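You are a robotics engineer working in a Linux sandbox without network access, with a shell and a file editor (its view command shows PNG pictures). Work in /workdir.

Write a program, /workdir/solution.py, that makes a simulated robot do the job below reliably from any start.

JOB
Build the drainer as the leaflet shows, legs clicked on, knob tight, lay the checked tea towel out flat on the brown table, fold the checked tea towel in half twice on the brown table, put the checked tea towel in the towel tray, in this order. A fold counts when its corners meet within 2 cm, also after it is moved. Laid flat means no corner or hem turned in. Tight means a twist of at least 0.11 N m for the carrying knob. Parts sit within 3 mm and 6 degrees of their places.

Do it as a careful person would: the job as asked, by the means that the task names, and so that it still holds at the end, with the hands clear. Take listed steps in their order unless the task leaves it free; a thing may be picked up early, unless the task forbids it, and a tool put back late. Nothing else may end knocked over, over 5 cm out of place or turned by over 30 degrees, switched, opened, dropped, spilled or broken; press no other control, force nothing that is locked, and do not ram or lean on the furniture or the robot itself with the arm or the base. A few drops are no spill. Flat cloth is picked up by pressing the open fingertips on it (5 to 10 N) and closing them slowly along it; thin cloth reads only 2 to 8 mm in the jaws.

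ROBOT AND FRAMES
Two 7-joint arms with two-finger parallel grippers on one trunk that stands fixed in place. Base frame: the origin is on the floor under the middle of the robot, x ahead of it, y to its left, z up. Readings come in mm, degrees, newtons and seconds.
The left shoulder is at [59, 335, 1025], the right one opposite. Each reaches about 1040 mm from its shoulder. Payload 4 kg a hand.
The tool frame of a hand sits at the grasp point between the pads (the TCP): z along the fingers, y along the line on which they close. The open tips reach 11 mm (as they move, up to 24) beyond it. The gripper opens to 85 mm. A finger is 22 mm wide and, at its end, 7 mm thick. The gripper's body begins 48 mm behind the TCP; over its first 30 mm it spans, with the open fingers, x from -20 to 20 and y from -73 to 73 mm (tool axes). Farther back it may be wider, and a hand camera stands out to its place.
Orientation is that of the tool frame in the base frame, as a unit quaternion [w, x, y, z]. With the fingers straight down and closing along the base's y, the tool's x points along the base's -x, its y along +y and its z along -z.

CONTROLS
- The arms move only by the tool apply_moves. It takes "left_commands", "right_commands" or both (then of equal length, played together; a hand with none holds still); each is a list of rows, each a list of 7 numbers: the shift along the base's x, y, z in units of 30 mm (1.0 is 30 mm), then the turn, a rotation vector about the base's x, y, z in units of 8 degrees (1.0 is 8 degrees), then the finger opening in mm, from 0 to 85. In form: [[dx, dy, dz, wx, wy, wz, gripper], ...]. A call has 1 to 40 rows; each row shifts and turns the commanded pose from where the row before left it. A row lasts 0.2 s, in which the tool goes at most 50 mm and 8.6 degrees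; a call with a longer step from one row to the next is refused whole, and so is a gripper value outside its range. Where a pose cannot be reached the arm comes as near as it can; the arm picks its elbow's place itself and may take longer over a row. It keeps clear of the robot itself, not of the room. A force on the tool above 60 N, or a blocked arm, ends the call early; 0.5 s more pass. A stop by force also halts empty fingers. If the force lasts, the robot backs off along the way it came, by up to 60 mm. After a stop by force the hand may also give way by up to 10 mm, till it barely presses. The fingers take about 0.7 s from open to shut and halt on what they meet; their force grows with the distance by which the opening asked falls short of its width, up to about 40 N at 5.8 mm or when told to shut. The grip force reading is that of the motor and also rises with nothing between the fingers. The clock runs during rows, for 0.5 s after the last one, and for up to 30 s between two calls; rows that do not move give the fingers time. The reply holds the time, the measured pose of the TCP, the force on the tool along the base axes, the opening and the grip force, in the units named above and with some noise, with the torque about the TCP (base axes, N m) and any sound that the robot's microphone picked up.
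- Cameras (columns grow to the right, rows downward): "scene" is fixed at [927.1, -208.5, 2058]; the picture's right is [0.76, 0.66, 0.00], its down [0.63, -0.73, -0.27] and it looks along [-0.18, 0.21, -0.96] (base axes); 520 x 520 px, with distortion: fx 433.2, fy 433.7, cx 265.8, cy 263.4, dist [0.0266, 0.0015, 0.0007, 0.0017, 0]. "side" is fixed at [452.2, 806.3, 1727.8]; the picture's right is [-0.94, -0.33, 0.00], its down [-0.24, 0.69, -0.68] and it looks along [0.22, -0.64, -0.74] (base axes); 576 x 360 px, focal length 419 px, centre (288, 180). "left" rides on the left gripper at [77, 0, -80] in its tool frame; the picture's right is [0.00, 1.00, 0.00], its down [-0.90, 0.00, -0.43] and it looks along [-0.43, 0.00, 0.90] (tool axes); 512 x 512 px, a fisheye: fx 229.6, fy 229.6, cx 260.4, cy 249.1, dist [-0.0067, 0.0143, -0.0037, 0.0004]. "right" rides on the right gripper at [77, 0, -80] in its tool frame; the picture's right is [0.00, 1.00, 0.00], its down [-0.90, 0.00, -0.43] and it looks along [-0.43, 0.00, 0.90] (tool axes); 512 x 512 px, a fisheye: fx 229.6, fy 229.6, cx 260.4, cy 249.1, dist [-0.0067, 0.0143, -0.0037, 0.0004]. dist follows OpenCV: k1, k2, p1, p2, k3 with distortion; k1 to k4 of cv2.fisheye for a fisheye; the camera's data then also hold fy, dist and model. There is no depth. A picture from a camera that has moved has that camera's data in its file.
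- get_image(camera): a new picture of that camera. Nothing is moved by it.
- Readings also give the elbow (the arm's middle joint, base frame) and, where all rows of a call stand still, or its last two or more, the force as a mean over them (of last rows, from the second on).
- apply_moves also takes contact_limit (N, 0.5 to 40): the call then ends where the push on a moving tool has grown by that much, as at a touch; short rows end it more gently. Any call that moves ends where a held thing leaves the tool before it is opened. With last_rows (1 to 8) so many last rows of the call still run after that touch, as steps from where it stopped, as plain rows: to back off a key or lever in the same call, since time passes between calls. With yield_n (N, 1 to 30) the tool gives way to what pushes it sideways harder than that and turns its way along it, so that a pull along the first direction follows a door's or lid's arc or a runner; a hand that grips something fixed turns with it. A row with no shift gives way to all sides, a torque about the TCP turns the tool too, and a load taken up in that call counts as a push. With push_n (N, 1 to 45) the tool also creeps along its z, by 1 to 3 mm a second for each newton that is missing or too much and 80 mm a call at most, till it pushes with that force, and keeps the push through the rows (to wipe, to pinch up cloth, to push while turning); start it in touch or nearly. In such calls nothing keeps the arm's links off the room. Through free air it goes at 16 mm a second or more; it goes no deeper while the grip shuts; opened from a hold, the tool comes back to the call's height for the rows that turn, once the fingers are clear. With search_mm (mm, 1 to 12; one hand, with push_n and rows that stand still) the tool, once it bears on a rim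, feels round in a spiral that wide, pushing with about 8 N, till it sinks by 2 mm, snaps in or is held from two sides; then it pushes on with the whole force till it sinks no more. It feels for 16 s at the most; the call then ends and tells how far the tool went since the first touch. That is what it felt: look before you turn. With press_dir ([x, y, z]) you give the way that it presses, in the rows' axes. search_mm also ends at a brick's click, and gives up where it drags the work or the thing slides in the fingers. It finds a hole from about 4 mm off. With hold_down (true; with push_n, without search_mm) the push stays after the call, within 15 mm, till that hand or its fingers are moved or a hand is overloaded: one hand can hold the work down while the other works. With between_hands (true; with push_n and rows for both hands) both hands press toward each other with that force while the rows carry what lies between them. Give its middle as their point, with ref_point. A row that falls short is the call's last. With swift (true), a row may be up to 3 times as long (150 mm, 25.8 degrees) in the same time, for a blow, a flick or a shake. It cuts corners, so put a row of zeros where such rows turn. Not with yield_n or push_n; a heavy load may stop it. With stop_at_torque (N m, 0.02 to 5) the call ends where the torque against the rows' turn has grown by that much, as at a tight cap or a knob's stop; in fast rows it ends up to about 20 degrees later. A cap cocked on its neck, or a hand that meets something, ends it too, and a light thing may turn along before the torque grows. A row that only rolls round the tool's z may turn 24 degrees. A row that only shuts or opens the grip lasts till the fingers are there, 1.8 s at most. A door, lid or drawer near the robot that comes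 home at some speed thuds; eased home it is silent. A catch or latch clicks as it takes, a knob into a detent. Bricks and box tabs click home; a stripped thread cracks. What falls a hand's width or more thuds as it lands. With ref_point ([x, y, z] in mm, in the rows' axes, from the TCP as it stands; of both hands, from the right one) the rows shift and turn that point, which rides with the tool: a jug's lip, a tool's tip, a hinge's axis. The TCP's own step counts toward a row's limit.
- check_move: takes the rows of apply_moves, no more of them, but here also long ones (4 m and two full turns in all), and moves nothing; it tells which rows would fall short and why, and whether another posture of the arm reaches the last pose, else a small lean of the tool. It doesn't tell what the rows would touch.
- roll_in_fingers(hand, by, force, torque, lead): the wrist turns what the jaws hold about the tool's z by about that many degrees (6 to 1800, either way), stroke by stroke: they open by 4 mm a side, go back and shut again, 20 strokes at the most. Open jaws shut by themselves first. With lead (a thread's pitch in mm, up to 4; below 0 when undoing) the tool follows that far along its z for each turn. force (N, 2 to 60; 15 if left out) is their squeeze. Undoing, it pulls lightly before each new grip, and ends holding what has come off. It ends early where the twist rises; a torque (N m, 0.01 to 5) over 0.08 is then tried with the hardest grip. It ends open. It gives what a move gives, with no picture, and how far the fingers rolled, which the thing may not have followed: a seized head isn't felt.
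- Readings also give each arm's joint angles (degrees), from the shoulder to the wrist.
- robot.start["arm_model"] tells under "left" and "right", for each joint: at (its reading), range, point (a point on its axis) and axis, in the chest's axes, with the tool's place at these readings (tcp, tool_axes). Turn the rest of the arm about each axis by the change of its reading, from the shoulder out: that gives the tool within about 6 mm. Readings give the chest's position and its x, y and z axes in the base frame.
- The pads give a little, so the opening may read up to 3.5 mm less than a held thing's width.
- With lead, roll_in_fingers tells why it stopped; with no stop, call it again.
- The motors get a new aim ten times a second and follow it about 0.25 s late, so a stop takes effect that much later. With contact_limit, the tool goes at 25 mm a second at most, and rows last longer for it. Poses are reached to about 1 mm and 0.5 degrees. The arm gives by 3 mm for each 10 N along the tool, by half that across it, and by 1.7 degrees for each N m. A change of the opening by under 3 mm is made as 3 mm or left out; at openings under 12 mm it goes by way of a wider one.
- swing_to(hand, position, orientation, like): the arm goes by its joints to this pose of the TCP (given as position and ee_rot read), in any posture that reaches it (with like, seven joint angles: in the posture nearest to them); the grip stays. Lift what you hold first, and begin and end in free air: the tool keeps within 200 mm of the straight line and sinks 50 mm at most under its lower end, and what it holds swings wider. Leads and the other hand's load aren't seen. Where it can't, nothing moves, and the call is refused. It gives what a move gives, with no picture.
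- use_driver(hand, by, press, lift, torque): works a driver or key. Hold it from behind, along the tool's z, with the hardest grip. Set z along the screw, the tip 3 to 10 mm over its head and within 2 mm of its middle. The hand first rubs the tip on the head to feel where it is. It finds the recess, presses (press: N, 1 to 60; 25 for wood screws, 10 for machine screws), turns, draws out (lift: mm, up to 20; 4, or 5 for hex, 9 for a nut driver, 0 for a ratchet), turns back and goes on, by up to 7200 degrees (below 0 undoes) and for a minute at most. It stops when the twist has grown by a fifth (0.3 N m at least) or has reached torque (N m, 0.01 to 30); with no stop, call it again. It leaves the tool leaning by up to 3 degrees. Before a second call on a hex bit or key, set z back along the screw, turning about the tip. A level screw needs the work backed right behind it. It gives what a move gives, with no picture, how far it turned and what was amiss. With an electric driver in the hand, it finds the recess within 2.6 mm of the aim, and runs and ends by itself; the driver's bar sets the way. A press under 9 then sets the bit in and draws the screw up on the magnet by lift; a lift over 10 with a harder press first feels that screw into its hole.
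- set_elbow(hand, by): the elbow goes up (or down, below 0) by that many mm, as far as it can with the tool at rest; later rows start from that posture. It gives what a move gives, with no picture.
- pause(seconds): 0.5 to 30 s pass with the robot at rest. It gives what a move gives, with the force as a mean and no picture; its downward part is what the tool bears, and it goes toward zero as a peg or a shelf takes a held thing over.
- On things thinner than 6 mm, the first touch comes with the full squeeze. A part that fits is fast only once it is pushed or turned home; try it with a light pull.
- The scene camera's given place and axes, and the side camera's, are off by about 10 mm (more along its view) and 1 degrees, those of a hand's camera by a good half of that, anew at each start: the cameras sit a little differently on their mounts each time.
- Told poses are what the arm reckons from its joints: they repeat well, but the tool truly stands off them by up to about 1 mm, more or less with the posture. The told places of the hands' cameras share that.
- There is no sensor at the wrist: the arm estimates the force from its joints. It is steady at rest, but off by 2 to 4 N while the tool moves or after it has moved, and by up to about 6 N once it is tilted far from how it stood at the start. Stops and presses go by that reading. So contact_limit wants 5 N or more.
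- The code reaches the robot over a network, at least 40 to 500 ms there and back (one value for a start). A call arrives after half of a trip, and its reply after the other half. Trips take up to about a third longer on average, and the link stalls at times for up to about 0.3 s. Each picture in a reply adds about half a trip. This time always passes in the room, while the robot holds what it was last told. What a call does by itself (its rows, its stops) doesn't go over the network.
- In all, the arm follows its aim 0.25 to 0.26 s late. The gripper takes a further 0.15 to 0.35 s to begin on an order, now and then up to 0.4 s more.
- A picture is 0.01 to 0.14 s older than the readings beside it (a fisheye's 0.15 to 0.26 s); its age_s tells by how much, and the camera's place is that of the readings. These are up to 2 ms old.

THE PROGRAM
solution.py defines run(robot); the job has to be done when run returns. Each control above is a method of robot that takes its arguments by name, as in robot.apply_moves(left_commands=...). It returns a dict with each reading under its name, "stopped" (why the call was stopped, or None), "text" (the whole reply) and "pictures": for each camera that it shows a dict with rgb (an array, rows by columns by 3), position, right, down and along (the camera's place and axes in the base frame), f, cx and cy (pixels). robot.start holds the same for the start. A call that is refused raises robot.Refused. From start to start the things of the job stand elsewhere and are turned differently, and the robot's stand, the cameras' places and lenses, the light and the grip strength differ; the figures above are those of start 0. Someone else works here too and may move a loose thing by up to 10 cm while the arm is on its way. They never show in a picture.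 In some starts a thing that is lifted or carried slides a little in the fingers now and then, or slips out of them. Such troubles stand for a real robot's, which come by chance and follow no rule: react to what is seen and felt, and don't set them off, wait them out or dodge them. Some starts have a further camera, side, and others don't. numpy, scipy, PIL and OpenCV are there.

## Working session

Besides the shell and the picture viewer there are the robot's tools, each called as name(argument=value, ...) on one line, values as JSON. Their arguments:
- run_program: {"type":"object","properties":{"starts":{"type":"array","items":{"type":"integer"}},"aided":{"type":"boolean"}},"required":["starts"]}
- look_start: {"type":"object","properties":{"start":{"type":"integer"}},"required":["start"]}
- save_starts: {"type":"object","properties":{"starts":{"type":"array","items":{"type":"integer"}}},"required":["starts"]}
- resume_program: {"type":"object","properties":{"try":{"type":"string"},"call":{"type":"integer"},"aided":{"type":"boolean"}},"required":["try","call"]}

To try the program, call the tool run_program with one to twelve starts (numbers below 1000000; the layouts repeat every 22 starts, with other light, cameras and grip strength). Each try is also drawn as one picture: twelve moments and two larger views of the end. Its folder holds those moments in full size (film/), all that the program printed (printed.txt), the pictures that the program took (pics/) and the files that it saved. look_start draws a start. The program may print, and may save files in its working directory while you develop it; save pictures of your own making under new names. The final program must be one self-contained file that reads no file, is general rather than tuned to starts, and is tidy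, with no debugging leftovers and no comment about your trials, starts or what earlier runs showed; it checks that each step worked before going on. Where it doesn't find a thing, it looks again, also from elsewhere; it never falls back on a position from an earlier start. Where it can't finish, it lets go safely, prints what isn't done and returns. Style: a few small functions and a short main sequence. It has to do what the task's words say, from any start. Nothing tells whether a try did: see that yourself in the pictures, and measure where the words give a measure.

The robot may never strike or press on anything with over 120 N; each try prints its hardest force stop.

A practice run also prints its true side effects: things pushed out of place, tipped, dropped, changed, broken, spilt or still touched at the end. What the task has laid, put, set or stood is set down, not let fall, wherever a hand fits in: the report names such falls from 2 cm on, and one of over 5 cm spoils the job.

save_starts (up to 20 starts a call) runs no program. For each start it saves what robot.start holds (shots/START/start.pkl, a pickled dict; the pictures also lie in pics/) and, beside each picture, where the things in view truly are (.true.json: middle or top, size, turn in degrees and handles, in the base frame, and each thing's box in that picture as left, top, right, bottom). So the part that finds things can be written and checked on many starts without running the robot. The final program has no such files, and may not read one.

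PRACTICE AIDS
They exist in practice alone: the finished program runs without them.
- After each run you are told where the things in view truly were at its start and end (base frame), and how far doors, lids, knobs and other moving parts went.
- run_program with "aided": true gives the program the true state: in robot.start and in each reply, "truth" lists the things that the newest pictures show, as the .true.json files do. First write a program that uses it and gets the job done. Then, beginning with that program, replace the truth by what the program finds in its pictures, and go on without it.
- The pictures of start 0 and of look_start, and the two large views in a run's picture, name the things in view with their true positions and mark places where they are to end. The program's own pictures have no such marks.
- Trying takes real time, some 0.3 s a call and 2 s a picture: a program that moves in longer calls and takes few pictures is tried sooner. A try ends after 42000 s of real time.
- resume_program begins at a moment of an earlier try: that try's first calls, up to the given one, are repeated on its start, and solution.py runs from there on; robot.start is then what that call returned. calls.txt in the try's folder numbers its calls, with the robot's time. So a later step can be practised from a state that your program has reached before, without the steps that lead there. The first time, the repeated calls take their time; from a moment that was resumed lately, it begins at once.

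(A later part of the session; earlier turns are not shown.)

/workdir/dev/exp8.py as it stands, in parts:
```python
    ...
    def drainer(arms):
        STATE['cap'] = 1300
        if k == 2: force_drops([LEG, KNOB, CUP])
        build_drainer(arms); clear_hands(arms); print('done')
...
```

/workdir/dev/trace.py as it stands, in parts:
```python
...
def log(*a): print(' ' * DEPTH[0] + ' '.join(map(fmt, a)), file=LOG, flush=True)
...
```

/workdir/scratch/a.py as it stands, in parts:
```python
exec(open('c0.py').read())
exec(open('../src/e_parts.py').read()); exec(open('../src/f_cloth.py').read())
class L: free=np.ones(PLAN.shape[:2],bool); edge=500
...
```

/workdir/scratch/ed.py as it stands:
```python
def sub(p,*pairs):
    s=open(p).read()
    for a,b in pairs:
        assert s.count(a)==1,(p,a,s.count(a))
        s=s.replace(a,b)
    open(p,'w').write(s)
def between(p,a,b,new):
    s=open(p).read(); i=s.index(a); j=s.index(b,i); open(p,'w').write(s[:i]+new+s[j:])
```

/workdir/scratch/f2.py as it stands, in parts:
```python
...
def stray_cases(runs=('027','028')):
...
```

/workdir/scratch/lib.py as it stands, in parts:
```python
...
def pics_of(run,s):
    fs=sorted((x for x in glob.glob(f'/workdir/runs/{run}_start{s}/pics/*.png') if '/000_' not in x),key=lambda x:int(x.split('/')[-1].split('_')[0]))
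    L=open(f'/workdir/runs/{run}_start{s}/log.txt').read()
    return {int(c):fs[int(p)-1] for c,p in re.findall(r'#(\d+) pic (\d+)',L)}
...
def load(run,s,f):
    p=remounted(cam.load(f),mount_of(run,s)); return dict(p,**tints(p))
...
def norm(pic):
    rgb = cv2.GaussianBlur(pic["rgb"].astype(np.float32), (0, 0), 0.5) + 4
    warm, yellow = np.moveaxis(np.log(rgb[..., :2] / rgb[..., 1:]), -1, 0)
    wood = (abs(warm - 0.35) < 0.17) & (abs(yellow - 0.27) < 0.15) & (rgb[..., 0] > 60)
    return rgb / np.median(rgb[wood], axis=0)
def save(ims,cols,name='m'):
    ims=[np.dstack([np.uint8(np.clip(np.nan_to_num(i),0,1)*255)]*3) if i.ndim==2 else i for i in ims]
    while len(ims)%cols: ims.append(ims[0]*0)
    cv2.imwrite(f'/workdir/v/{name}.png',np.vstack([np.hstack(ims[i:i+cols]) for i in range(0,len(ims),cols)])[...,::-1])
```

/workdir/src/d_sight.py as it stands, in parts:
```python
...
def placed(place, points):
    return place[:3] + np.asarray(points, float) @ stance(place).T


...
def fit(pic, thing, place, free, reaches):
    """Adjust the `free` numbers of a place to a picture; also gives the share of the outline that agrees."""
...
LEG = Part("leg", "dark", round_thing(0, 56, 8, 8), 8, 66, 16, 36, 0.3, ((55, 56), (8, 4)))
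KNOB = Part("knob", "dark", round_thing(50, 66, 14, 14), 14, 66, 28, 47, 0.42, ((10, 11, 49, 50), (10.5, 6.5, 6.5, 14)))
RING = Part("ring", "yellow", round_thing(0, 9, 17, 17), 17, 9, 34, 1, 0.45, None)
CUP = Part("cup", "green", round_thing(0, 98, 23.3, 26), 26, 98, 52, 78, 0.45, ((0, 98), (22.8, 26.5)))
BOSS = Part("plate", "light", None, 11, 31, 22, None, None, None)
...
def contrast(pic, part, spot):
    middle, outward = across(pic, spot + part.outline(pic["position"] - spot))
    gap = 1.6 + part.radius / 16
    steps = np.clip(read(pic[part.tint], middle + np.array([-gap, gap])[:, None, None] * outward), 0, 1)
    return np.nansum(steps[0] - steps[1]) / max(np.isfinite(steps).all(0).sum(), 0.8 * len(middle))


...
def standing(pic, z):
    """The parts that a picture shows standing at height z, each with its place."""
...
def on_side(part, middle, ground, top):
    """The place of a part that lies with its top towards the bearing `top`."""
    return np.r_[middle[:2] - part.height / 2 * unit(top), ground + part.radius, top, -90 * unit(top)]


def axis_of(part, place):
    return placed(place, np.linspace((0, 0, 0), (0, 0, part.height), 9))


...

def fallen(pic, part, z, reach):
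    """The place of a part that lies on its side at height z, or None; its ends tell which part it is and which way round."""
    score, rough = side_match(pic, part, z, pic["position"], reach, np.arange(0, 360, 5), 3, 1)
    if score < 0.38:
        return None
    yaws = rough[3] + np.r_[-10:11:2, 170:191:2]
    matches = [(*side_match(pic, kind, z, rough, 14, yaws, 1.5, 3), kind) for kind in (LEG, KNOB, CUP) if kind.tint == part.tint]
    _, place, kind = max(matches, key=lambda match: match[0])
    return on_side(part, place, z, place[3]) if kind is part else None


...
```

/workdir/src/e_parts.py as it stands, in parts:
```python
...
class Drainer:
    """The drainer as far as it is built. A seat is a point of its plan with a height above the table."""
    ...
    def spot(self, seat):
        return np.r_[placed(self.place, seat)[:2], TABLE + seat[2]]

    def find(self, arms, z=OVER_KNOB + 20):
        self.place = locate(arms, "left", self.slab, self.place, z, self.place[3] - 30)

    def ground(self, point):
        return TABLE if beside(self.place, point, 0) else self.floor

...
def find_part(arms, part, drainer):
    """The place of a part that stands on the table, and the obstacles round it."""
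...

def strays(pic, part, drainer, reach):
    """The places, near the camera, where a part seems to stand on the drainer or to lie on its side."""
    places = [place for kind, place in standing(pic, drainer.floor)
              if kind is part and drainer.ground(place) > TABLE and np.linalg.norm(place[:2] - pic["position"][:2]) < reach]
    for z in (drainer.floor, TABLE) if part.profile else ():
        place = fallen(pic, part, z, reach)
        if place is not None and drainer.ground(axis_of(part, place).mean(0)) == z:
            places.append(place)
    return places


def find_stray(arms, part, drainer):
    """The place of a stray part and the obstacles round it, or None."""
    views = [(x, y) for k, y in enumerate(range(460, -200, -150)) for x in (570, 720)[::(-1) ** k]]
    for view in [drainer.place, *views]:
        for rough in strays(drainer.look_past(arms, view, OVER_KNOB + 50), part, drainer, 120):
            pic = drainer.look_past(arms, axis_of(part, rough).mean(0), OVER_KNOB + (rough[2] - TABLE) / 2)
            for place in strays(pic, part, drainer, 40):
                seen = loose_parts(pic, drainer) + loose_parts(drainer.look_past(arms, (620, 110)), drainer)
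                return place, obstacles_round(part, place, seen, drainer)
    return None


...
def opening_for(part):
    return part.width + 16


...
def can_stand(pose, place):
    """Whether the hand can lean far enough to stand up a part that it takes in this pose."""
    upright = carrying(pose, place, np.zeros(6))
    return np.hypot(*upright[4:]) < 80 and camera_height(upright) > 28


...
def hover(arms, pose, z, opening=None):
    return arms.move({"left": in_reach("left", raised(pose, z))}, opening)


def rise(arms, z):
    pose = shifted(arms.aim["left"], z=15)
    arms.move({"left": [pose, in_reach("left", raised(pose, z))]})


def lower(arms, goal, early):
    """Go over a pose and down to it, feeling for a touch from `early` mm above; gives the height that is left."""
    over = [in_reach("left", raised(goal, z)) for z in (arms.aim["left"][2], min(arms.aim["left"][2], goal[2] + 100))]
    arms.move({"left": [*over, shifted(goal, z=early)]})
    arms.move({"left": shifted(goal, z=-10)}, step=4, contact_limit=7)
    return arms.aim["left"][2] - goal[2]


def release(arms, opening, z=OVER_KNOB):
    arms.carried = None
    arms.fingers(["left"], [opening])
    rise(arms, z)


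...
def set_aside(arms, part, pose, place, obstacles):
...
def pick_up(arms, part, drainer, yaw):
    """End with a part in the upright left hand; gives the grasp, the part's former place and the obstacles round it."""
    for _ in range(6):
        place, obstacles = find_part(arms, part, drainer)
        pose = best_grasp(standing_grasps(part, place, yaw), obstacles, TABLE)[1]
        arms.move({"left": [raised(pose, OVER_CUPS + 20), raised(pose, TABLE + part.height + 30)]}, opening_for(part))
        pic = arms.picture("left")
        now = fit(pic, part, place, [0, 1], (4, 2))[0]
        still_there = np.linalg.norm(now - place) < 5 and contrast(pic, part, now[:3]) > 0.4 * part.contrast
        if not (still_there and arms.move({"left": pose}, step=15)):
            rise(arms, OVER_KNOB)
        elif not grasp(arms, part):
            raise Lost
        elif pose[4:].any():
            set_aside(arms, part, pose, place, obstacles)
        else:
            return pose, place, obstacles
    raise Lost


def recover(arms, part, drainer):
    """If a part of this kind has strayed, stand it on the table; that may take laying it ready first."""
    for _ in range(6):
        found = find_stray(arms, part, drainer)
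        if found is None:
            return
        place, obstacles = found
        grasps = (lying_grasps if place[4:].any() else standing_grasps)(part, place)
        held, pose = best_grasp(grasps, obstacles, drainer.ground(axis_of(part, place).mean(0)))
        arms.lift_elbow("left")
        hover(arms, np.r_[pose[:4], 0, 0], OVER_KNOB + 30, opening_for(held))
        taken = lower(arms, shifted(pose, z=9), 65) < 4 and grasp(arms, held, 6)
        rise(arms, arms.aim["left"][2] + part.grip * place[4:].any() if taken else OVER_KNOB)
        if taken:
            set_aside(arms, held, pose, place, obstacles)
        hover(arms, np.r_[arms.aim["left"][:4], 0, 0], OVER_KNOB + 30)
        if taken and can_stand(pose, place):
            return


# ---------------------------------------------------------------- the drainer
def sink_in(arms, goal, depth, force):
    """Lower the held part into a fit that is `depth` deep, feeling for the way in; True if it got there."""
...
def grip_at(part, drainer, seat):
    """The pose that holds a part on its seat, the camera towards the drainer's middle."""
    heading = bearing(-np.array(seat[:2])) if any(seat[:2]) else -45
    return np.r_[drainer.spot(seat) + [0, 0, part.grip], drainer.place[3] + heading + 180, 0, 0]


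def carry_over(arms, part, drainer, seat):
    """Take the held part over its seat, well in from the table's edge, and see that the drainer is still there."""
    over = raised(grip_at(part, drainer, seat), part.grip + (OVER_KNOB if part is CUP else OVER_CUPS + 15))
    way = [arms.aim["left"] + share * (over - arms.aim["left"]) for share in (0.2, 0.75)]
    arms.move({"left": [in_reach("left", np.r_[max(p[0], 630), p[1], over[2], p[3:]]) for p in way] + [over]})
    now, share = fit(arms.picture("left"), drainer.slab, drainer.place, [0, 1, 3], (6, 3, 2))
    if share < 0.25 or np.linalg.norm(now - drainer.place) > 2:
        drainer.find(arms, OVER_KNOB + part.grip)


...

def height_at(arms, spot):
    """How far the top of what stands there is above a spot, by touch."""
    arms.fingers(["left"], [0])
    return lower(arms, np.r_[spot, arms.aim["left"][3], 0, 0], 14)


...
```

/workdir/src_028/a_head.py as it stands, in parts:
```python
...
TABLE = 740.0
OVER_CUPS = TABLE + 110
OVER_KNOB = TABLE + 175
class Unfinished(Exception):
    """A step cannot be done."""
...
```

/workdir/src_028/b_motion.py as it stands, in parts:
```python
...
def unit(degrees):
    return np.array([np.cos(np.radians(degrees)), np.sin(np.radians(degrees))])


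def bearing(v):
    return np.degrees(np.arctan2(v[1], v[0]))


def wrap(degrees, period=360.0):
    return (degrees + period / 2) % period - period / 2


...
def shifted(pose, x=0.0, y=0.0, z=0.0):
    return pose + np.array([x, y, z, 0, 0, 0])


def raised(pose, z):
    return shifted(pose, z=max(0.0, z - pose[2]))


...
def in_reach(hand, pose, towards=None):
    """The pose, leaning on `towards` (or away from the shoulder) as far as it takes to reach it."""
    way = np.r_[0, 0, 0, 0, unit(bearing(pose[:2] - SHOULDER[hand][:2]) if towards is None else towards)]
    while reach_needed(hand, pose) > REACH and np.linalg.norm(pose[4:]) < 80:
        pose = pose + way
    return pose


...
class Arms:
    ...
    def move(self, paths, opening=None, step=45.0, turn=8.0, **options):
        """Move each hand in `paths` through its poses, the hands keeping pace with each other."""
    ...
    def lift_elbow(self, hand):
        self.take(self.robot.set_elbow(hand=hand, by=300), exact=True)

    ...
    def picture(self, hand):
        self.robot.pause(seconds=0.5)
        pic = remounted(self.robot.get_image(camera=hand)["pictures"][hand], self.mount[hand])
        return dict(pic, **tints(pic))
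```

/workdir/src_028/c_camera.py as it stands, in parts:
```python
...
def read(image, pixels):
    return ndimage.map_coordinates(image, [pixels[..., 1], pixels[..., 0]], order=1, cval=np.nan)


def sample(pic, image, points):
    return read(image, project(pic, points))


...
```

View /workdir/v/m.png

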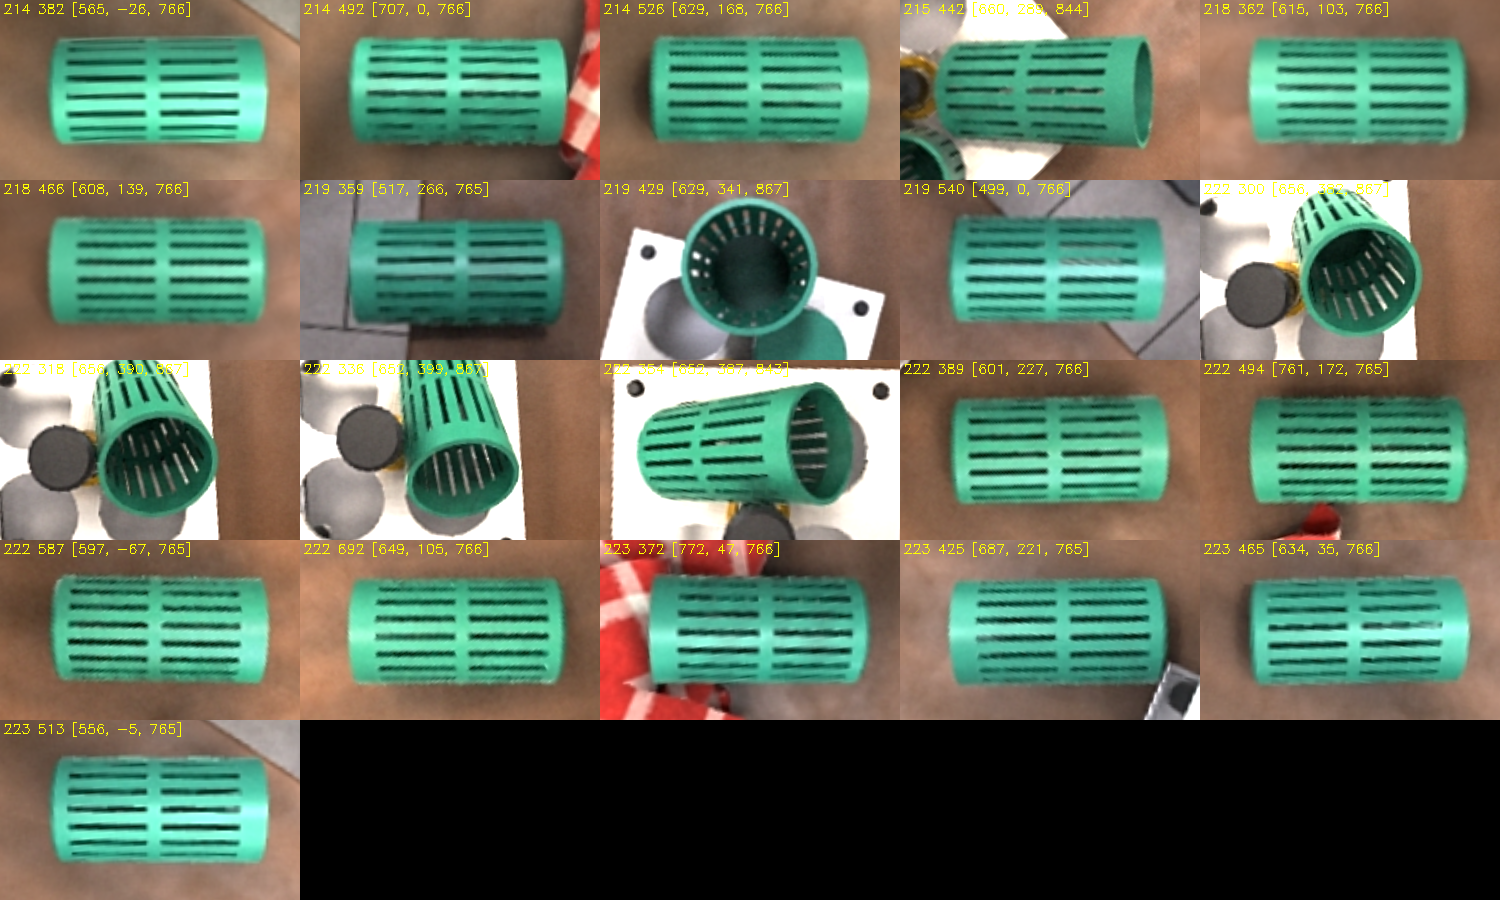

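```bash
cd /workdir && awk '/FORCED DROP ring/{n++} n==1' runs/028_start221/log.txt | grep -v "ALL\|pic " | cut -c1-150 | grep -v "standing 818\|fallen None" | head -60
```

```text
  FORCED DROP ring [592,-11,856]
  #241 356s l [630.7,47.4,889.7] w 49.9/0 F [-0.8,0.0,2.0] q[20,53,-14,52,11,75,33] e217   (left joints allow a turn about the tool's z of: [160.0, -2
 #242 357s l [630.5,47.1,889.7] w 49.9/0 F [-0.8,0.1,2.0] q[20,53,-14,52,11,75,33] e217   (left joints allow a turn about the tool's z of: [160.0, -23
 #243 358s l [629.3,47.0,968.7] w 49.9/0 F [-0.2,0.2,0.9] q[21,50,-14,43,11,87,34] e217   (left joints allow a turn about the tool's z of: [150.0, -23
 #244 359s l [630.3,47.3,968.9] w 49.9/0 F [-0.3,-0.1,1.9] q[21,50,-14,42,11,87,34] e217 {hand:left,by:300}  (left hand out of reach, approached as fa
 > locate  left plate [624.2,394.0,818.0,-1.2,0.0,0.0] 935.00 -31.22 
  #245 361s l [558.1,433.6,958.7] w 49.9/0 F [-0.5,0.5,0.2] q[-16,31,-6,80,4,68,40] e395   (left joints allow a turn about the tool's z of: [180.0, -2
  = lying [624.8,395.3,818.0,-1.0,0.0,0.0]
  = fit plate [624.8,395.3,818.0,-1.0,0.0,0.0] ([624.2,394.2,818.0,-1.2,0.0,0.0],1.00) 
 < locate [624.2,394.2,818.0,-1.2,0.0,0.0]
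 > recover  ring  
  > find_stray  ring  
   #251 366s l [548.2,386.9,989.1] w 49.9/0 F [0.3,-0.1,2.5] q[-6,27,1,81,0,71,1] e354   (left joints allow a turn about the tool's z of: [220.0, -230
   #254 369s l [495.6,442.0,989.4] w 49.9/0 F [-0.4,-0.3,2.7] q[-12,21,3,89,-1,68,2] e367   (left joints allow a turn about the tool's z of: [230.0, -
   #257 372s l [644.3,446.2,988.6] w 49.9/0 F [-1.2,0.0,1.5] q[-9,42,3,53,-2,83,2] e384   (left joints allow a turn about the tool's z of: [190.0, -20
   #260 374s l [643.4,312.6,989.2] w 49.9/0 F [-1.1,1.5,0.9] q[2,40,0,58,0,81,0] e325   (left joints allow a turn about the tool's z of: [200.0, -200.
   #263 377s l [493.0,313.7,989.2] w 49.9/0 F [0.3,-0.8,2.9] q[1,19,-1,93,0,66,1] e332   (left joints allow a turn about the tool's z of: [230.0, -240
   #266 381s l [497.5,186.1,989.1] w 49.9/0 F [0.4,0.2,2.5] q[13,23,-6,87,3,69,-2] e296   (left joints allow a turn about the tool's z of: [230.0, -23
   #269 384s l [645.0,179.3,989.0] w 49.9/0 F [-0.2,0.2,2.0] q[12,44,-4,51,3,85,0] e271   (left joints allow a turn about the tool's z of: [190.0, -19
   #272 388s l [651.4,44.9,989.6] w 49.9/0 F [-1.6,-1.3,2.6] q[24,53,-5,32,4,92,-1] e198   (left joints allow a turn about the tool's z of: [180.0, -1
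   #275 392s l [506.1,50.4,989.1] w 49.9/0 F [0.1,-0.2,1.1] q[27,32,-8,73,4,74,-3] e233   (left joints allow a turn about the tool's z of: [210.0, -21
   #278 396s l [514.0,-87.6,989.5] w 49.9/0 F [-1.5,0.4,1.6] q[38,46,-10,46,7,87,-3] e143   (left joints allow a turn about the tool's z of: [190.0, -
   #281 399s l [652.1,-92.8,988.6] w 49.9/0 F [-0.2,1.1,2.2] q[33,53,-8,34,7,78,-2] e149   (left joints allow a turn about the tool's z of: [190.0, -1
 > pick_up  ring  133.80 
  > find_part  ring  
   #285 404s l [546.7,191.8,958.4] w 49.9/0 F [-1.2,-0.6,1.7] q[12,31,-5,81,2,68,-1] e288   (left joints allow a turn about the tool's z of: [220.0, -
   = standing 740.00 ((cup,[752.2,180.7]),(cup,[665.9,57.0]),(cup,[641.3,173.2]),(knob,[597.0,55.5]),(ring,[626.5,32.9]))
   #288 407s l [559.4,68.3,939.0] w 49.9/0 F [0.1,0.3,3.1] q[23,39,-8,69,5,71,-3] e227   (left joints allow a turn about the tool's z of: [210.0, -210
   = standing 740.00 ((cup,[752.7,180.1]),(cup,[641.8,172.6]),(cup,[656.7,-100.5]),(cup,[666.2,57.6]),(knob,[598.3,55.7]),(ring,[626.3,34.1]))
  < find_part ([626.3,34.1,740.0,0.0,0.0,0.0],<428>)
  = best_grasp (ring,[626.3,34.1,741.0,187.1,0.0,0.0])
  #291 411s l [627.1,34.1,803.2] w 49.9/0 F [-1.3,0.7,2.2] q[27,57,0,57,0,64,-34] e168   (left joints allow a turn about the tool's z of: [240.0, -160
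  = fit ring [626.3,34.1,740.0,0.0,0.0,0.0] ([621.8,36.4,740.0,0.0,0.0,0.0],0.19) 0.22
  #294 413s l [625.9,35.1,939.6] w 49.9/0 F [-2.1,-0.1,1.2] q[27,50,1,46,0,82,-34] e182   (left joints allow a turn about the tool's z of: [230.0, -15
  > find_part  ring  
   #295 415s l [544.9,192.0,958.9] w 49.9/0 F [-0.8,1.2,1.8] q[11,30,-6,81,3,67,-2] e293   (left joints allow a turn about the tool's z of: [220.0, -2
   = standing 740.00 ((cup,[665.7,57.1]),(cup,[752.1,180.5]),(cup,[641.1,173.2]),(knob,[596.8,55.4]),(ring,[626.5,32.5]))
   #298 418s l [558.1,68.3,938.4] w 49.9/0 F [-1.0,0.8,3.3] q[22,39,-9,69,6,71,-3] e232   (left joints allow a turn about the tool's z of: [210.0, -21
   = standing 740.00 ((cup,[752.8,180.2]),(cup,[641.5,172.5]),(cup,[656.5,-100.3]),(cup,[666.3,57.5]),(knob,[598.4,55.8]),(ring,[626.2,34.3]))
  < find_part ([626.2,34.3,740.0,0.0,0.0,0.0],<428>)
  = best_grasp (ring,[626.2,34.3,741.0,187.1,0.0,0.0])
  #301 422s l [627.1,34.1,803.0] w 49.9/0 F [-0.6,-0.6,2.1] q[27,58,0,57,0,64,-34] e172   (left joints allow a turn about the tool's z of: [240.0, -16
  = fit ring [626.2,34.3,740.0,0.0,0.0,0.0] ([621.5,36.1,740.0,0.0,0.0,0.0],0.19) 0.23
  #304 425s l [626.5,34.1,938.3] w 49.9/0 F [-0.4,-0.1,1.5] q[27,51,0,46,0,82,-34] e183   (left joints allow a turn about the tool's z of: [230.0, -15
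  > find_part  ring  
   #305 427s l [546.5,190.5,958.8] w 49.9/0 F [-0.6,0.3,2.1] q[12,30,-6,81,3,67,-2] e291   (left joints allow a turn about the tool's z of: [220.0, -2
   = standing 740.00 ((cup,[752.2,180.5]),(cup,[665.7,57.2]),(cup,[641.2,173.2]),(knob,[596.8,55.8]),(ring,[626.9,32.7]))
   #308 431s l [558.8,69.7,939.9] w 49.9/0 F [-0.7,0.4,0.7] q[22,39,-8,69,6,71,-3] e231   (left joints allow a turn about the tool's z of: [210.0, -21
   = standing 740.00 ((cup,[752.8,180.2]),(cup,[641.5,172.5]),(cup,[656.5,-100.2]),(cup,[666.1,57.6]),(knob,[598.4,55.8]),(ring,[626.3,34.3]))
  < find_part ([626.3,34.3,740.0,0.0,0.0,0.0],<428>)
  = best_grasp (ring,[626.3,34.3,741.0,187.1,0.0,0.0])
  #311 436s l [626.3,33.7,803.3] w 49.9/0 F [-0.8,0.1,2.3] q[27,57,0,58,0,64,-34] e172   (left joints allow a turn about the tool's z of: [240.0, -160
  = fit ring [626.3,34.3,740.0,0.0,0.0,0.0] ([625.8,35.4,740.0,0.0,0.0,0.0],0.26) 0.16
  #314 438s l [626.5,33.9,938.9] w 49.9/0 F [-0.7,-1.1,1.0] q[27,50,0,46,0,82,-34] e184   (left joints allow a turn about the tool's z of: [230.0, -15
  > find_part  ring  
   #315 440s l [546.1,192.0,959.6] w 49.9/0 F [-0.7,-0.1,1.5] q[12,30,-5,81,3,67,-2] e290   (left joints allow a turn about the tool's z of: [220.0, -
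   = standing 740.00 ((cup,[752.3,180.7]),(cup,[666.0,57.1]),(cup,[641.4,173.3]),(knob,[597.2,55.9]),(ring,[626.9,32.7]))
   #318 444s l [558.6,69.3,939.5] w 49.9/0 F [-0.2,-0.5,2.3] q[23,39,-8,69,5,71,-3] e230   (left joints allow a turn about the tool's z of: [210.0, -2
   = standing 740.00 ((cup,[752.7,180.0]),(cup,[641.8,172.9]),(cup,[656.6,-100.2]),(cup,[666.2,57.6]),(knob,[598.4,55.8]),(ring,[626.3,34.4]))
  < find_part ([626.3,34.4,740.0,0.0,0.0,0.0],<428>)
```

```bash
cd /workdir && grep -n -B6 -A8 "#71 148s" runs/028_start223/log.txt | cut -c1-260; grep -n -B3 -A4 "#97 197s" runs/028_start223/log.txt | cut -c1-260
```

```text
92-   = fit base [619.1,368.8,756.0,-1.5,0.0,0.0] ([618.7,368.8,756.0,-1.6,0.0,0.0],0.99) 
93-  > sink_in  [685.2,299.0,792.0,313.5,0.0,0.0] 12 45 
94-   #68 137s l [684.8,299.3,840.4] w 15.9/24 F [-1.4,1.2,-0.3] q[22,59,48,61,-41,75,-113] e197   (left joints allow a turn about the tool's z of: [330.0, -70.0])
95-   #69 139s l [684.9,299.7,825.7] w 15.9/24 F [-1.5,1.7,0.9] q[22,60,48,62,-42,73,-112] e196 {contact_limit:7} stopped in row 6 (left hand): TOUCH's line (left joints allow a turn about the tool's z of: [330.0, -70.0])
96-   = lower 9.70
97-   #70 141s l [685.4,299.7,826.1] w 15.9/24 F [-3.9,1.7,8.8] q[22,60,47,62,-42,73,-112] e197 {push_n:8,press_dir:(0,0,-1)}  (left joints allow a turn about the tool's z of: [330.0, -70.0])
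98:   #71 148s l [683.2,298.7,780.2] w 15.2/23 F [-3.7,0.8,2.5] q[21,60,44,70,-46,63,-107] e202 {push_n:45,search_mm:4,press_dir:(0,0,-1)} stopped in row 10 (left hand): the force on the tool passed its limit at 60 N (the readings are from after the stop); the
99-  < sink_in True
100- #72 150s l [683.2,298.7,780.1] w 31.4/0 F [-1.4,1.9,0.1] q[21,60,43,70,-46,63,-107] e202   (left joints allow a turn about the tool's z of: [340.0, -70.0],stops so far: 1, the hardest at 60 N)
101- #73 151s l [684.1,299.5,873.9] w 31.4/0 F [-0.9,1.2,-0.2] q[21,54,46,65,-41,72,-111] e209   (left joints allow a turn about the tool's z of: [340.0, -70.0],stops so far: 1, the hardest at 60 N)
102-> click_leg_on   (-68,68,16) 
103- > put_on  leg  (-68,68,16) 12 45 
104-  #74 154s l [684.7,299.7,873.7] w 31.4/0 F [-0.3,1.4,-1.7] q[7,48,13,64,-14,64,-127] e293 {hand:left,by:300}  (left hand out of reach, approached as far as the arm can: row 1,stops so far: 1, the hardest at 60 N)
105-  > locate  left base [619.1,368.8,756.0,-1.5,0.0,0.0] 935.00 -31.54 
106-   #75 159s l [554.4,408.4,959.7] w 31.4/0 F [-1.6,-0.3,-0.4] q[-26,33,-28,81,15,69,27] e435   (left joints allow a turn about the tool's z of: [180.0, -260.0],stops so far: 1, the hardest at 60 N)
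135-   #96 194s l [552.5,438.9,817.9] w 15.9/24 F [-0.7,0.8,1.5] q[-29,44,-28,91,25,50,38] e480 {contact_limit:7} stopped in row 8 (left hand): TOUCH's line (left joints allow a turn about the tool's z of: [160.0, -280.0],stops so far: 1, the hardest at 60 N)
136-   = lower 1.90
137-  < sink_in True
138: #97 197s l [555.0,437.1,780.6] w 15.5/24 F [-1.2,1.2,3.6] q[-28,48,-26,92,27,45,37] e482 {push_n:45} stopped in row 10 (left hand): the force on the tool passed its limit at 60 N (the readings are from after the stop); the commande (left joints allow a tu
139- #98 198s l [554.8,437.3,779.4] w 31.4/0 F [-0.4,1.3,0.9] q[-28,48,-26,92,27,45,37] e482   (left joints allow a turn about the tool's z of: [170.0, -280.0],stops so far: 2, the hardest at 60 N)
140- #99 200s l [555.1,437.3,874.3] w 31.4/0 F [-0.4,1.4,-0.2] q[-30,40,-29,88,22,57,41] e470   (left joints allow a turn about the tool's z of: [160.0, -280.0],stops so far: 2, the hardest at 60 N)
141-> click_leg_on   (-68,-68,16) 
142- > put_on  leg  (-68,-68,16) 12 45 
```

```bash
cd /workdir && cat > scratch/h6.py <<'E'
import re,glob
for d in sorted(glob.glob('/workdir/runs/02[58]_start*')):
    out=[]; on=False; g=None
    for l in open(d+'/log.txt'):
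        if '> click_leg_on' in l: on=True; out.append('|')
        if '> put_plate_on' in l: break
        if on and 'push_n:45' in l:
            m=re.search(r'l \[\S+,\S+,(\S+)\] w (\S+)/(\d+) F \[\S+,\S+,(\S+)\]',l)
            if float(m[2])>10: g=m[3]
            out.append(('T' if float(m[2])<10 else '')+('s' if 'search' in l else '')+'%.0f'%(float(m[1])-816)+('*' if 'snap' in l else '')+('!' if 'limit at 60' in l else '')+'/%.0f'%float(m[4]))
    print(d[-12:],g,*out)
E
python3 scratch/h6.py
```

```text
025_start200 41 | -24*/31 | s-24*/2 | -25*/31 | -25*/31
025_start201 42 | s-2*/1 | -21*/27 | s-15*/6 | -24*/29
025_start202 46 | -19*/29 | s-25*/2 | -24*/32 | s-13*/2
025_start203 38 | -17*/38 | s-1*/2 | -10*/43 | s-1*/1
025_start204 43 | -19*/34 | -22*/31 | -22*/29 | -23*/33
025_start205 42 | s11/10 s10/9 s-3*/0 | s-26*/2 | s0/10 -23*/31 | -16*/37
025_start206 38 | -11*/44 | -15*/34 | s0*/6 | -8*/42
025_start207 43 | -25*/32 | s-26*/1 | -26*/41 | -24*/42
025_start208 38 | s-1*/3 | -8*/41 | s-0*/3 | -16*/36
025_start209 39 | s-1*/4 | s-0*/3 | -14*/43 |
025_start210 34 | -25*/30 | s-17*/4 |
025_start211 44 | -11*/40 | -6*/41 | s0*/2 | s-1*/0
028_start212 31 | -35*/24 | -31*/26 | -36*/30 | s-35*/3
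028_start213 47 | -16*/40 | -12*/38 | s-1*/1 | s-1*/-1
028_start214 42 | s-0*/3 | -3*/42 | -4*/44 | s-0*/3
028_start215 40 | -22*/29 | s-2*/0 | s-24*/2 | s-2*/-2
028_start216 45 | s-1*/0 | s-18*/2 | -21*/36 |
028_start217 44 | s-0*/4 | -15*/34 | -8*/41 | -8*/42
028_start218 40 | -6*/41 | s-1*/2 | s1*/4 | -6*/44
028_start219 41 | s-26*/2 | s-26*/2 | s-26*/3 | -25*/39
028_start220 46 | s-1*/1 | -9*/40 | -18*/31 | s-2*/-3
028_start221 47 | s-1*/3 | s-0*/2 | s-1*/4 | -9*/41
028_start222 45 | -11*/41 | -13*/41 | -10*/41 | -11*/41
028_start223 24 | -30*/26 | s-36*!/2 | -35*!/4 | -26*/43
```

```bash
cd /workdir && cat > scratch/h7.py <<'E'
exec(open('/workdir/scratch/f2.py').read().split("if __name__")[0])
wrong={('218',362),('218',466),('219',359),('222',494),('222',692),('223',372),('223',425)}
CUP=CUP._replace(profile=((0,98),(26,26)))
def slot_lead(pic,place):
    line=np.array([(26*np.cos(a),26*np.sin(a)) for a in np.radians(np.arange(135,226,1.5))])
    zs=np.arange(0,98.1,1)
    pts=placed(place,np.concatenate([np.broadcast_to(line,(len(zs),*line.shape)),np.broadcast_to(zs[:,None,None],(len(zs),len(line),1))],-1))
    im=np.log(sample(pic,pic['rgb'][...,1]+4.0,pts)); tex=np.abs(im-ndimage.uniform_filter1d(im,12,axis=1)).mean(1)
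    return tex,pts
import pickle
rows=[]
for run,s,part,c,f,pl,f0 in stray_cases():
    if part!='cup' or not pl[4:].any() or pl[2]>800: continue
    true=wrap(pl[3]+180*((s,c) in wrong)); out=[]
    for ff,reach in ((f,40),(f0,120)):
        p=load(run,s,ff); q=fallen(p,CUP,TABLE,reach)
        if q is None: out.append('none'); continue
        m=axis_of(CUP,q).mean(0); q=on_side(CUP,m,TABLE,true+wrap(q[3]-true,180)); tex,pts=slot_lead(p,q)
        out.append('lo %.3f hi %.3f | bar %.3f %.3f  z%.0f'%(tex[9:14].mean(),tex[85:90].mean(),tex[44:49].mean(),tex[50:55].mean(),pts[0,30,2]))
        if ff==f: rows.append(tex)
    print(s,c,*out,sep='   ')
save([cv2.resize(np.array(rows)*3,None,fx=8,fy=20,interpolation=0)],1)
E
python3 scratch/h7.py
```

```text
214   382   lo 0.296 hi 0.013 | bar 0.121 0.284  z792   lo 0.199 hi 0.094 | bar 0.060 0.155  z792
214   492   lo 0.101 hi 0.211 | bar 0.185 0.064  z792   lo 0.208 hi 0.012 | bar 0.034 0.200  z792
214   526   lo 0.198 hi 0.102 | bar 0.080 0.152  z792   lo 0.029 hi 0.192 | bar 0.239 0.244  z792
218   362   lo 0.250 hi 0.013 | bar 0.050 0.245  z792   lo 0.204 hi 0.074 | bar 0.039 0.167  z792
218   466   lo 0.275 hi 0.007 | bar 0.093 0.249  z792   lo 0.220 hi 0.032 | bar 0.016 0.196  z792
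219   359   lo 0.234 hi 0.015 | bar 0.075 0.201  z792   lo 0.189 hi 0.016 | bar 0.024 0.168  z792
219   540   lo 0.131 hi 0.163 | bar 0.136 0.074  z792   lo 0.192 hi 0.019 | bar 0.020 0.158  z792
222   389   lo 0.179 hi 0.208 | bar 0.198 0.094  z792   lo 0.022 hi 0.194 | bar 0.234 0.245  z792
222   494   lo 0.313 hi 0.011 | bar 0.084 0.364  z792   lo 0.301 hi 0.063 | bar 0.023 0.256  z792
222   587   lo 0.322 hi 0.012 | bar 0.097 0.293  z792   lo 0.362 hi 0.030 | bar 0.017 0.288  z792
222   692   lo 0.317 hi 0.012 | bar 0.129 0.291  z792   lo 0.351 hi 0.034 | bar 0.016 0.324  z792
223   372   lo 0.298 hi 0.013 | bar 0.217 0.306  z792   lo 0.300 hi 0.090 | bar 0.032 0.316  z792
223   425   lo 0.321 hi 0.015 | bar 0.083 0.309  z792   lo 0.271 hi 0.020 | bar 0.034 0.273  z792
223   465   lo 0.237 hi 0.114 | bar 0.089 0.185  z792   lo 0.019 hi 0.161 | bar 0.241 0.208  z792
223   513   lo 0.350 hi 0.016 | bar 0.109 0.338  z792   lo 0.204 hi 0.115 | bar 0.092 0.159  z792
```

View /workdir/v/m.png

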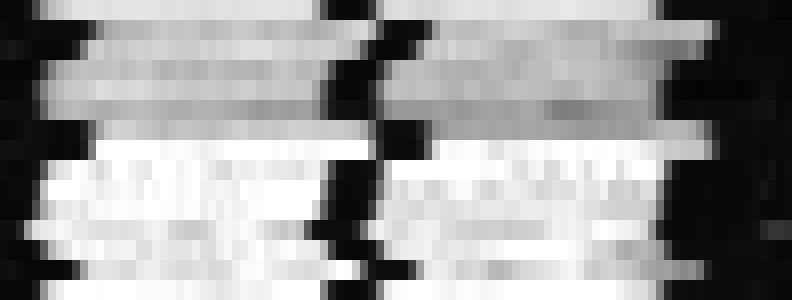

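```bash
cd /workdir && cat > scratch/h7.py <<'E'
exec(open('/workdir/scratch/f2.py').read().split("if __name__")[0])
wrong={('218',362),('218',466),('219',359),('222',494),('222',692),('223',372),('223',425)}
CUP=CUP._replace(profile=((0,98),(26,26)))
def bands(pic, place):
    crest = np.c_[CUP.radius * unit(np.arange(140, 221, 1.5)).T, np.zeros(54)]
    points = placed(place, crest + np.outer(np.arange(-10, 108.1, 0.5), [0, 0, 1])[:, None])
    shade = np.log(sample(pic, pic["rgb"][..., 1] + 4.0, points))
    slots = np.abs(shade - ndimage.uniform_filter1d(shade, 12, axis=1)).mean(1)
    solid = (slots < 0.4 * np.nanmedian(slots)) & (sample(pic, pic["green"], points).mean(1) > 0.5)
    return solid[:70].sum()/2, solid[-70:].sum()/2
for run,s,part,c,f,pl,f0 in stray_cases():
    if part!='cup' or not pl[4:].any(): continue
    true=wrap(pl[3]+180*((s,c) in wrong)); out=[]; z=round(pl[2]-26)
    for ff,reach in ((f,40),(f0,120)):
        p=load(run,s,ff); q=fallen(p,CUP,z,reach)
        if q is None: out.append('none'); continue
        m=axis_of(CUP,q).mean(0); q=on_side(CUP,m,z,true+wrap(q[3]-true,180))
        out.append('%s off %s'%(bands(p,q),np.int32((p['position'][:2]-m[:2])@unit(q[3]))))
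    print(s,c,z,*out,sep='   ')
E
python3 scratch/h7.py
```

```text
214   382   740   (np.float64(7.5), np.float64(12.0)) off -4   (np.float64(8.0), np.float64(11.5)) off -35
214   492   740   (np.float64(7.5), np.float64(11.0)) off -1   (np.float64(7.5), np.float64(11.5)) off -2
214   526   740   (np.float64(8.0), np.float64(11.5)) off -23   (np.float64(10.0), np.float64(4.5)) off -123
215   442   818   (np.float64(4.0), np.float64(20.0)) off 9   (np.float64(0.5), np.float64(11.0)) off -83
218   362   740   (np.float64(7.5), np.float64(11.5)) off 0   (np.float64(8.0), np.float64(11.0)) off -45
218   466   740   (np.float64(7.5), np.float64(12.0)) off -3   (np.float64(7.0), np.float64(12.5)) off 30
219   359   740   (np.float64(7.0), np.float64(11.5)) off -4   (np.float64(8.0), np.float64(12.0)) off -49
219   540   740   (np.float64(7.5), np.float64(11.5)) off -2   (np.float64(9.5), np.float64(12.0)) off -67
222   354   818   (np.float64(1.5), np.float64(10.0)) off 2   (np.float64(1.5), np.float64(10.5)) off -6
222   389   740   (np.float64(7.5), np.float64(11.5)) off -13   (np.float64(16.0), np.float64(5.5)) off -132
222   494   740   (np.float64(7.0), np.float64(11.5)) off -2   (np.float64(8.0), np.float64(11.5)) off -37
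222   587   740   (np.float64(7.5), np.float64(12.0)) off -4   (np.float64(9.5), np.float64(11.5)) off -73
222   692   740   (np.float64(8.0), np.float64(11.5)) off -6   (np.float64(9.0), np.float64(11.0)) off -64
223   372   740   (np.float64(7.0), np.float64(12.5)) off -6   (np.float64(7.5), np.float64(11.5)) off -76
223   425   740   (np.float64(7.5), np.float64(11.5)) off -4   (np.float64(10.0), np.float64(11.0)) off -95
223   465   740   (np.float64(8.0), np.float64(11.5)) off -26   (np.float64(15.0), np.float64(0.0)) off -132
223   513   740   (np.float64(7.5), np.float64(12.0)) off -5   (np.float64(7.5), np.float64(11.5)) off -25
```

```bash
cd /workdir && python3 - <<'E'
exec(open('scratch/ed.py').read())
sub('src/d_sight.py',
('((0, 98), (22.8, 26.5))','((0, 98), (26, 26))'),
('''def fallen(pic, part, z, reach):''','''def mouth_ahead(pic, place):
    """Whether a lying cup's mouth is where its place says: the plain band beyond the slots is wider there."""
    crest = np.c_[CUP.radius * unit(np.linspace(140, 220, 54)).T, np.zeros(54)]
    points = placed(place, crest + np.outer(np.arange(-10, 108.1, 0.5), [0, 0, 1])[:, None])
    shade = np.log(sample(pic, pic["rgb"][..., 1] + 4.0, points))
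    slots = np.abs(shade - ndimage.uniform_filter1d(shade, 12, axis=1)).mean(1)
    plain = (slots < 0.4 * np.median(np.nan_to_num(slots))) & (sample(pic, pic["green"], points).mean(1) > 0.5)
    return plain[-70:].sum() > plain[:70].sum()


def fallen(pic, part, z, reach):'''),
('''    return on_side(part, place, z, place[3]) if kind is part else None
''','''    if kind is CUP:
        place[3] += 180 * (not mouth_ahead(pic, on_side(CUP, place, z, place[3])))
    return on_side(part, place, z, place[3]) if kind is part else None
'''))
E
cat > scratch/h8.py <<'E'
exec(open('/workdir/scratch/lib.py').read())
for run,s in [('028',s) for s in (212,214,215,218,219,220,222,223)]+[('027',s) for s in (201,205,206,211)]:
    P=pics_of(run,s); L=open(f'/workdir/runs/{run}_start{s}/log.txt').read().split('\n'); done=[]; cur=None; out=[]; want=None
    for l in L:
        if m:=re.search(r'> put_on +(\w+) +(\(\S+\))',l):
            if cur: done.append(cur)
            cur=({'leg':LEG,'cup':CUP,'ring':RING,'knob':KNOB}[m[1]],eval(m[2]))
        if '> lay_of_the' in l: break
        if m:=re.match(r'  < locate (\[.*\])',l): D=Drainer(np.array(eval(m[1]))); want=True
        elif want and (m:=re.search(r'#(\d+) pic \d+ left',l)):
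            want=None
            if cur is None or cur[0] is not CUP: continue
            p=load(run,s,P[int(m[1])]); o=[]
            for part,seat in [d for d in done if d[0] is CUP][-1:]+[cur]:
                sp=np.r_[D.spot(seat),0,0,0]; c=contrast(p,part,sp[:3]); q,sh=fit(p,part,sp,[0,1],(3,2))
                if seat!=cur[1] or c>.15: o.append(('CUR' if seat==cur[1] else '')+'%.2f/%.2f/%.1f'%(c,sh,np.linalg.norm(q-sp)))
            out+=o
    print(run,s,*out)
E
python3 scratch/h8.py
```

```text
028 212
028 214
028 215
028 218
028 219
028 220
028 222
028 223
027 201
027 205
027 206
027 211
```

```bash
cd /workdir && sed -i "s/re.match(r'  < locate/re.match(r' < locate/" scratch/h8.py && python3 scratch/h8.py
```

```text
028 212 0.66/0.65/0.7 0.71/0.68/0.6 0.77/0.71/0.6
028 214 0.68/0.65/1.2 CUR0.53/0.77/1.9 0.57/0.74/0.4 0.57/0.74/0.6 0.78/0.71/1.2 0.76/0.71/1.3
028 215 0.66/0.65/1.0 0.69/0.65/0.6 CUR0.50/0.52/4.0 0.36/0.19/2.0 0.70/0.68/1.7 0.70/0.65/1.7
028 218 0.66/0.65/1.0 0.63/0.77/0.5 0.63/0.77/0.5 0.76/0.87/0.4 0.77/0.77/0.3
028 219 0.83/0.81/0.7 0.81/0.81/0.6 0.73/0.71/1.1 0.57/0.81/1.5 0.67/0.68/1.7 0.68/0.68/1.9
028 220 0.75/0.84/0.4 0.68/0.81/0.3 0.76/0.87/0.1
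028 222 0.68/0.74/1.4 0.68/0.71/1.6 0.70/0.74/0.8 0.69/0.68/0.9 0.79/0.71/0.5 0.79/0.71/0.5
028 223 0.76/0.71/0.7 0.76/0.71/0.8 0.74/0.68/0.8 0.77/0.71/0.8 0.56/0.77/2.2 0.58/0.77/1.6 0.77/0.68/1.1 0.77/0.68/1.1 0.76/0.68/1.2 0.78/0.68/1.1 0.77/0.65/1.2 0.78/0.68/0.9 0.79/0.68/1.2 0.77/0.71/1.1
027 201 0.74/0.68/0.4 0.77/0.68/0.3 0.82/1.00/1.5 0.76/0.61/1.6
027 205 0.81/0.74/0.4 0.74/0.74/0.3 CUR0.63/0.77/1.1 0.71/0.81/0.5 0.75/0.71/0.3
027 206 0.72/0.68/0.5 0.66/0.71/0.9 0.77/0.74/0.4 0.79/0.74/0.4
027 211 0.77/0.71/1.0 0.60/0.65/1.3 0.81/0.74/0.6
```

```bash
cd /workdir
python3 - <<'E'
exec(open('scratch/ed.py').read())
P='src/e_parts.py'
between(P,'def strays(','def find_stray(','''def strays(pic, part, drainer, reach):
    """The places, near the camera, where a part seems to lie on its side or to stand on the drainer."""
    for z in (drainer.floor, TABLE) if part.profile else ():
        place = fallen(pic, part, z, reach)
        if place is not None and drainer.ground(axis_of(part, place).mean(0)) == z:
            yield place
    for kind, place in standing(pic, drainer.floor):
        if kind is part and drainer.ground(place) > TABLE and np.linalg.norm(place[:2] - pic["position"][:2]) < reach:
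            yield place


''')
sub(P,
('''    for _ in range(6):
        place, obstacles = find_part(arms, part, drainer)
        pose = best_grasp''','''    place = np.zeros(6)
    for _ in range(6):
        before, (place, obstacles) = place, find_part(arms, part, drainer)
        pose = best_grasp'''),
('''        if not (still_there and arms.move({"left": pose}, step=15)):''','''        if not ((still_there or np.linalg.norm(before - place) < 2) and arms.move({"left": pose}, step=15)):'''),
('''    """If a part of this kind has strayed, stand it on the table; that may take laying it ready first."""
    for _ in range(6):
        found = find_stray(arms, part, drainer)
        if found is None:
            return
''','''    """Stand a stray part of this kind on the table, which may take laying it ready first; False if none is found."""
    for attempt in range(6):
        found = find_stray(arms, part, drainer)
        if found is None:
            return attempt > 0
'''),
('''        if taken and can_stand(pose, place):
            return
''','''        if taken and can_stand(pose, place):
            break
    return True
'''))
between(P,'def carry_over(','def height_at(','''def safest_way(start, end, obstacles):
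    """Three spots on the way between two poses that keep a part in from the table's edge and off the open cups."""
    cups, shares = obstacles[obstacles[:, 2] == CUP.radius, :2], [0.2, 0.5, 0.8]

    def risk(xs):
        corners = np.c_[[start[0], *xs, end[0]], start[1] + np.r_[0, shares, 1] * (end[1] - start[1])]
        line = np.concatenate([np.linspace(a, b, 12) for a, b in zip(corners, corners[1:])])
        apart = np.linalg.norm(line[:, None] - cups, axis=2).min(1, initial=200)
        danger = 0.1 + np.exp((500 - line[:, 0]) / 40) + np.exp(-(apart / 28) ** 2)
        return danger[1:] @ np.linalg.norm(np.diff(line, axis=0), axis=1)

    xs = min(product(range(570, 691, 20), repeat=3), key=risk)
    return [np.r_[x, (start + share * (end - start))[1:]] for x, share in zip(xs, shares)]


def carry_over(arms, part, drainer, seat, obstacles):
    """Take the held part over its seat, a cup round the knob, and see that the drainer is still there."""
    way = [raised(grip_at(part, drainer, seat), part.grip + OVER_CUPS + 12)]
    if part is CUP:
        turns = np.linspace(-90, wrap(bearing(seat[:2]) + 90) - 90, 5)
        way = [np.r_[drainer.spot((*out * unit(turn), 0))[:2], way[0][2:]] for out, turn in zip((100, 62, 62, 62), turns)] + way
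    start = raised(arms.aim["left"], way[0][2])
    arms.move({"left": [in_reach("left", pose) for pose in safest_way(start, way[0], obstacles) + way]})
    now, share = fit(arms.picture("left"), drainer.slab, drainer.place, [0, 1, 3], (6, 3, 2))
    if share < 0.25 or np.linalg.norm(now - drainer.place) > 2:
        rise(arms, OVER_KNOB + part.grip)
        drainer.find(arms, OVER_KNOB + part.grip)


def take_seated(arms, part, drainer, seat):
    """Whether a part is on its seat already, by sight and by touch; if so the fingers are shut on it."""
    if contrast(arms.picture("left"), part, drainer.spot(seat)) < 0.8 * part.contrast:
        return False
    hover(arms, grip_at(part, drainer, seat), OVER_KNOB + 30, opening_for(part) - 6)
    if lower(arms, shifted(grip_at(part, drainer, seat), z=10), 60) < -5 and clasp(arms, part):
        return True
    raise Lost


def put_on(arms, part, drainer, seat, depth, force=8):
    """Fetch a part and bring it down on its seat, unless it has fallen there; ends holding it."""
    lost, searches = False, 0
    for _ in range(10):
        arms.lift_elbow("left")
        drainer.find(arms)
        try:
            if take_seated(arms, part, drainer, seat):
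                return
        except Lost:
            lost = True
            release(arms, opening_for(part) - 6, OVER_KNOB + 30)
        try:
            searches += lost and not recover(arms, part, drainer)
            taken, lost, searches = pick_up(arms, part, drainer, grip_at(part, drainer, seat)[3]), False, 0
            carry_over(arms, part, drainer, seat, taken[2])
            if sink_in(arms, grip_at(part, drainer, seat), depth, force):
                arms.carried = None
                return
            rise(arms, OVER_KNOB + part.grip)
            set_aside(arms, part, *taken)
        except Lost:
            lost = True
            release(arms, opening_for(part), OVER_KNOB + 30)
        if searches == 2:
            raise Missing(f"a {part.name} is not to be found")
    raise Unfinished(f"a {part.name} cannot be taken up" if lost else f"a {part.name} does not go into its place")


''')
E
grep -n "def grasp" -A 12 src/e_parts.py
```

```text
266:def grasp(arms, part, give=3.5):
267-    """Shut the fingers and lift the part above the others; if they do not meet its width, open them and rise."""
268-    arms.fingers(["left"], [0])
269-    if abs(arms.width("left") - part.width + 0.5) > give:
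270-        release(arms, opening_for(part))
271-        return False
272-    arms.carried = arms.width("left")
273-    rise(arms, arms.aim["left"][2] + 110)
274-    return True
275-
276-
277-def set_aside(arms, part, pose, place, obstacles):
278-    for _ in range(3):
```

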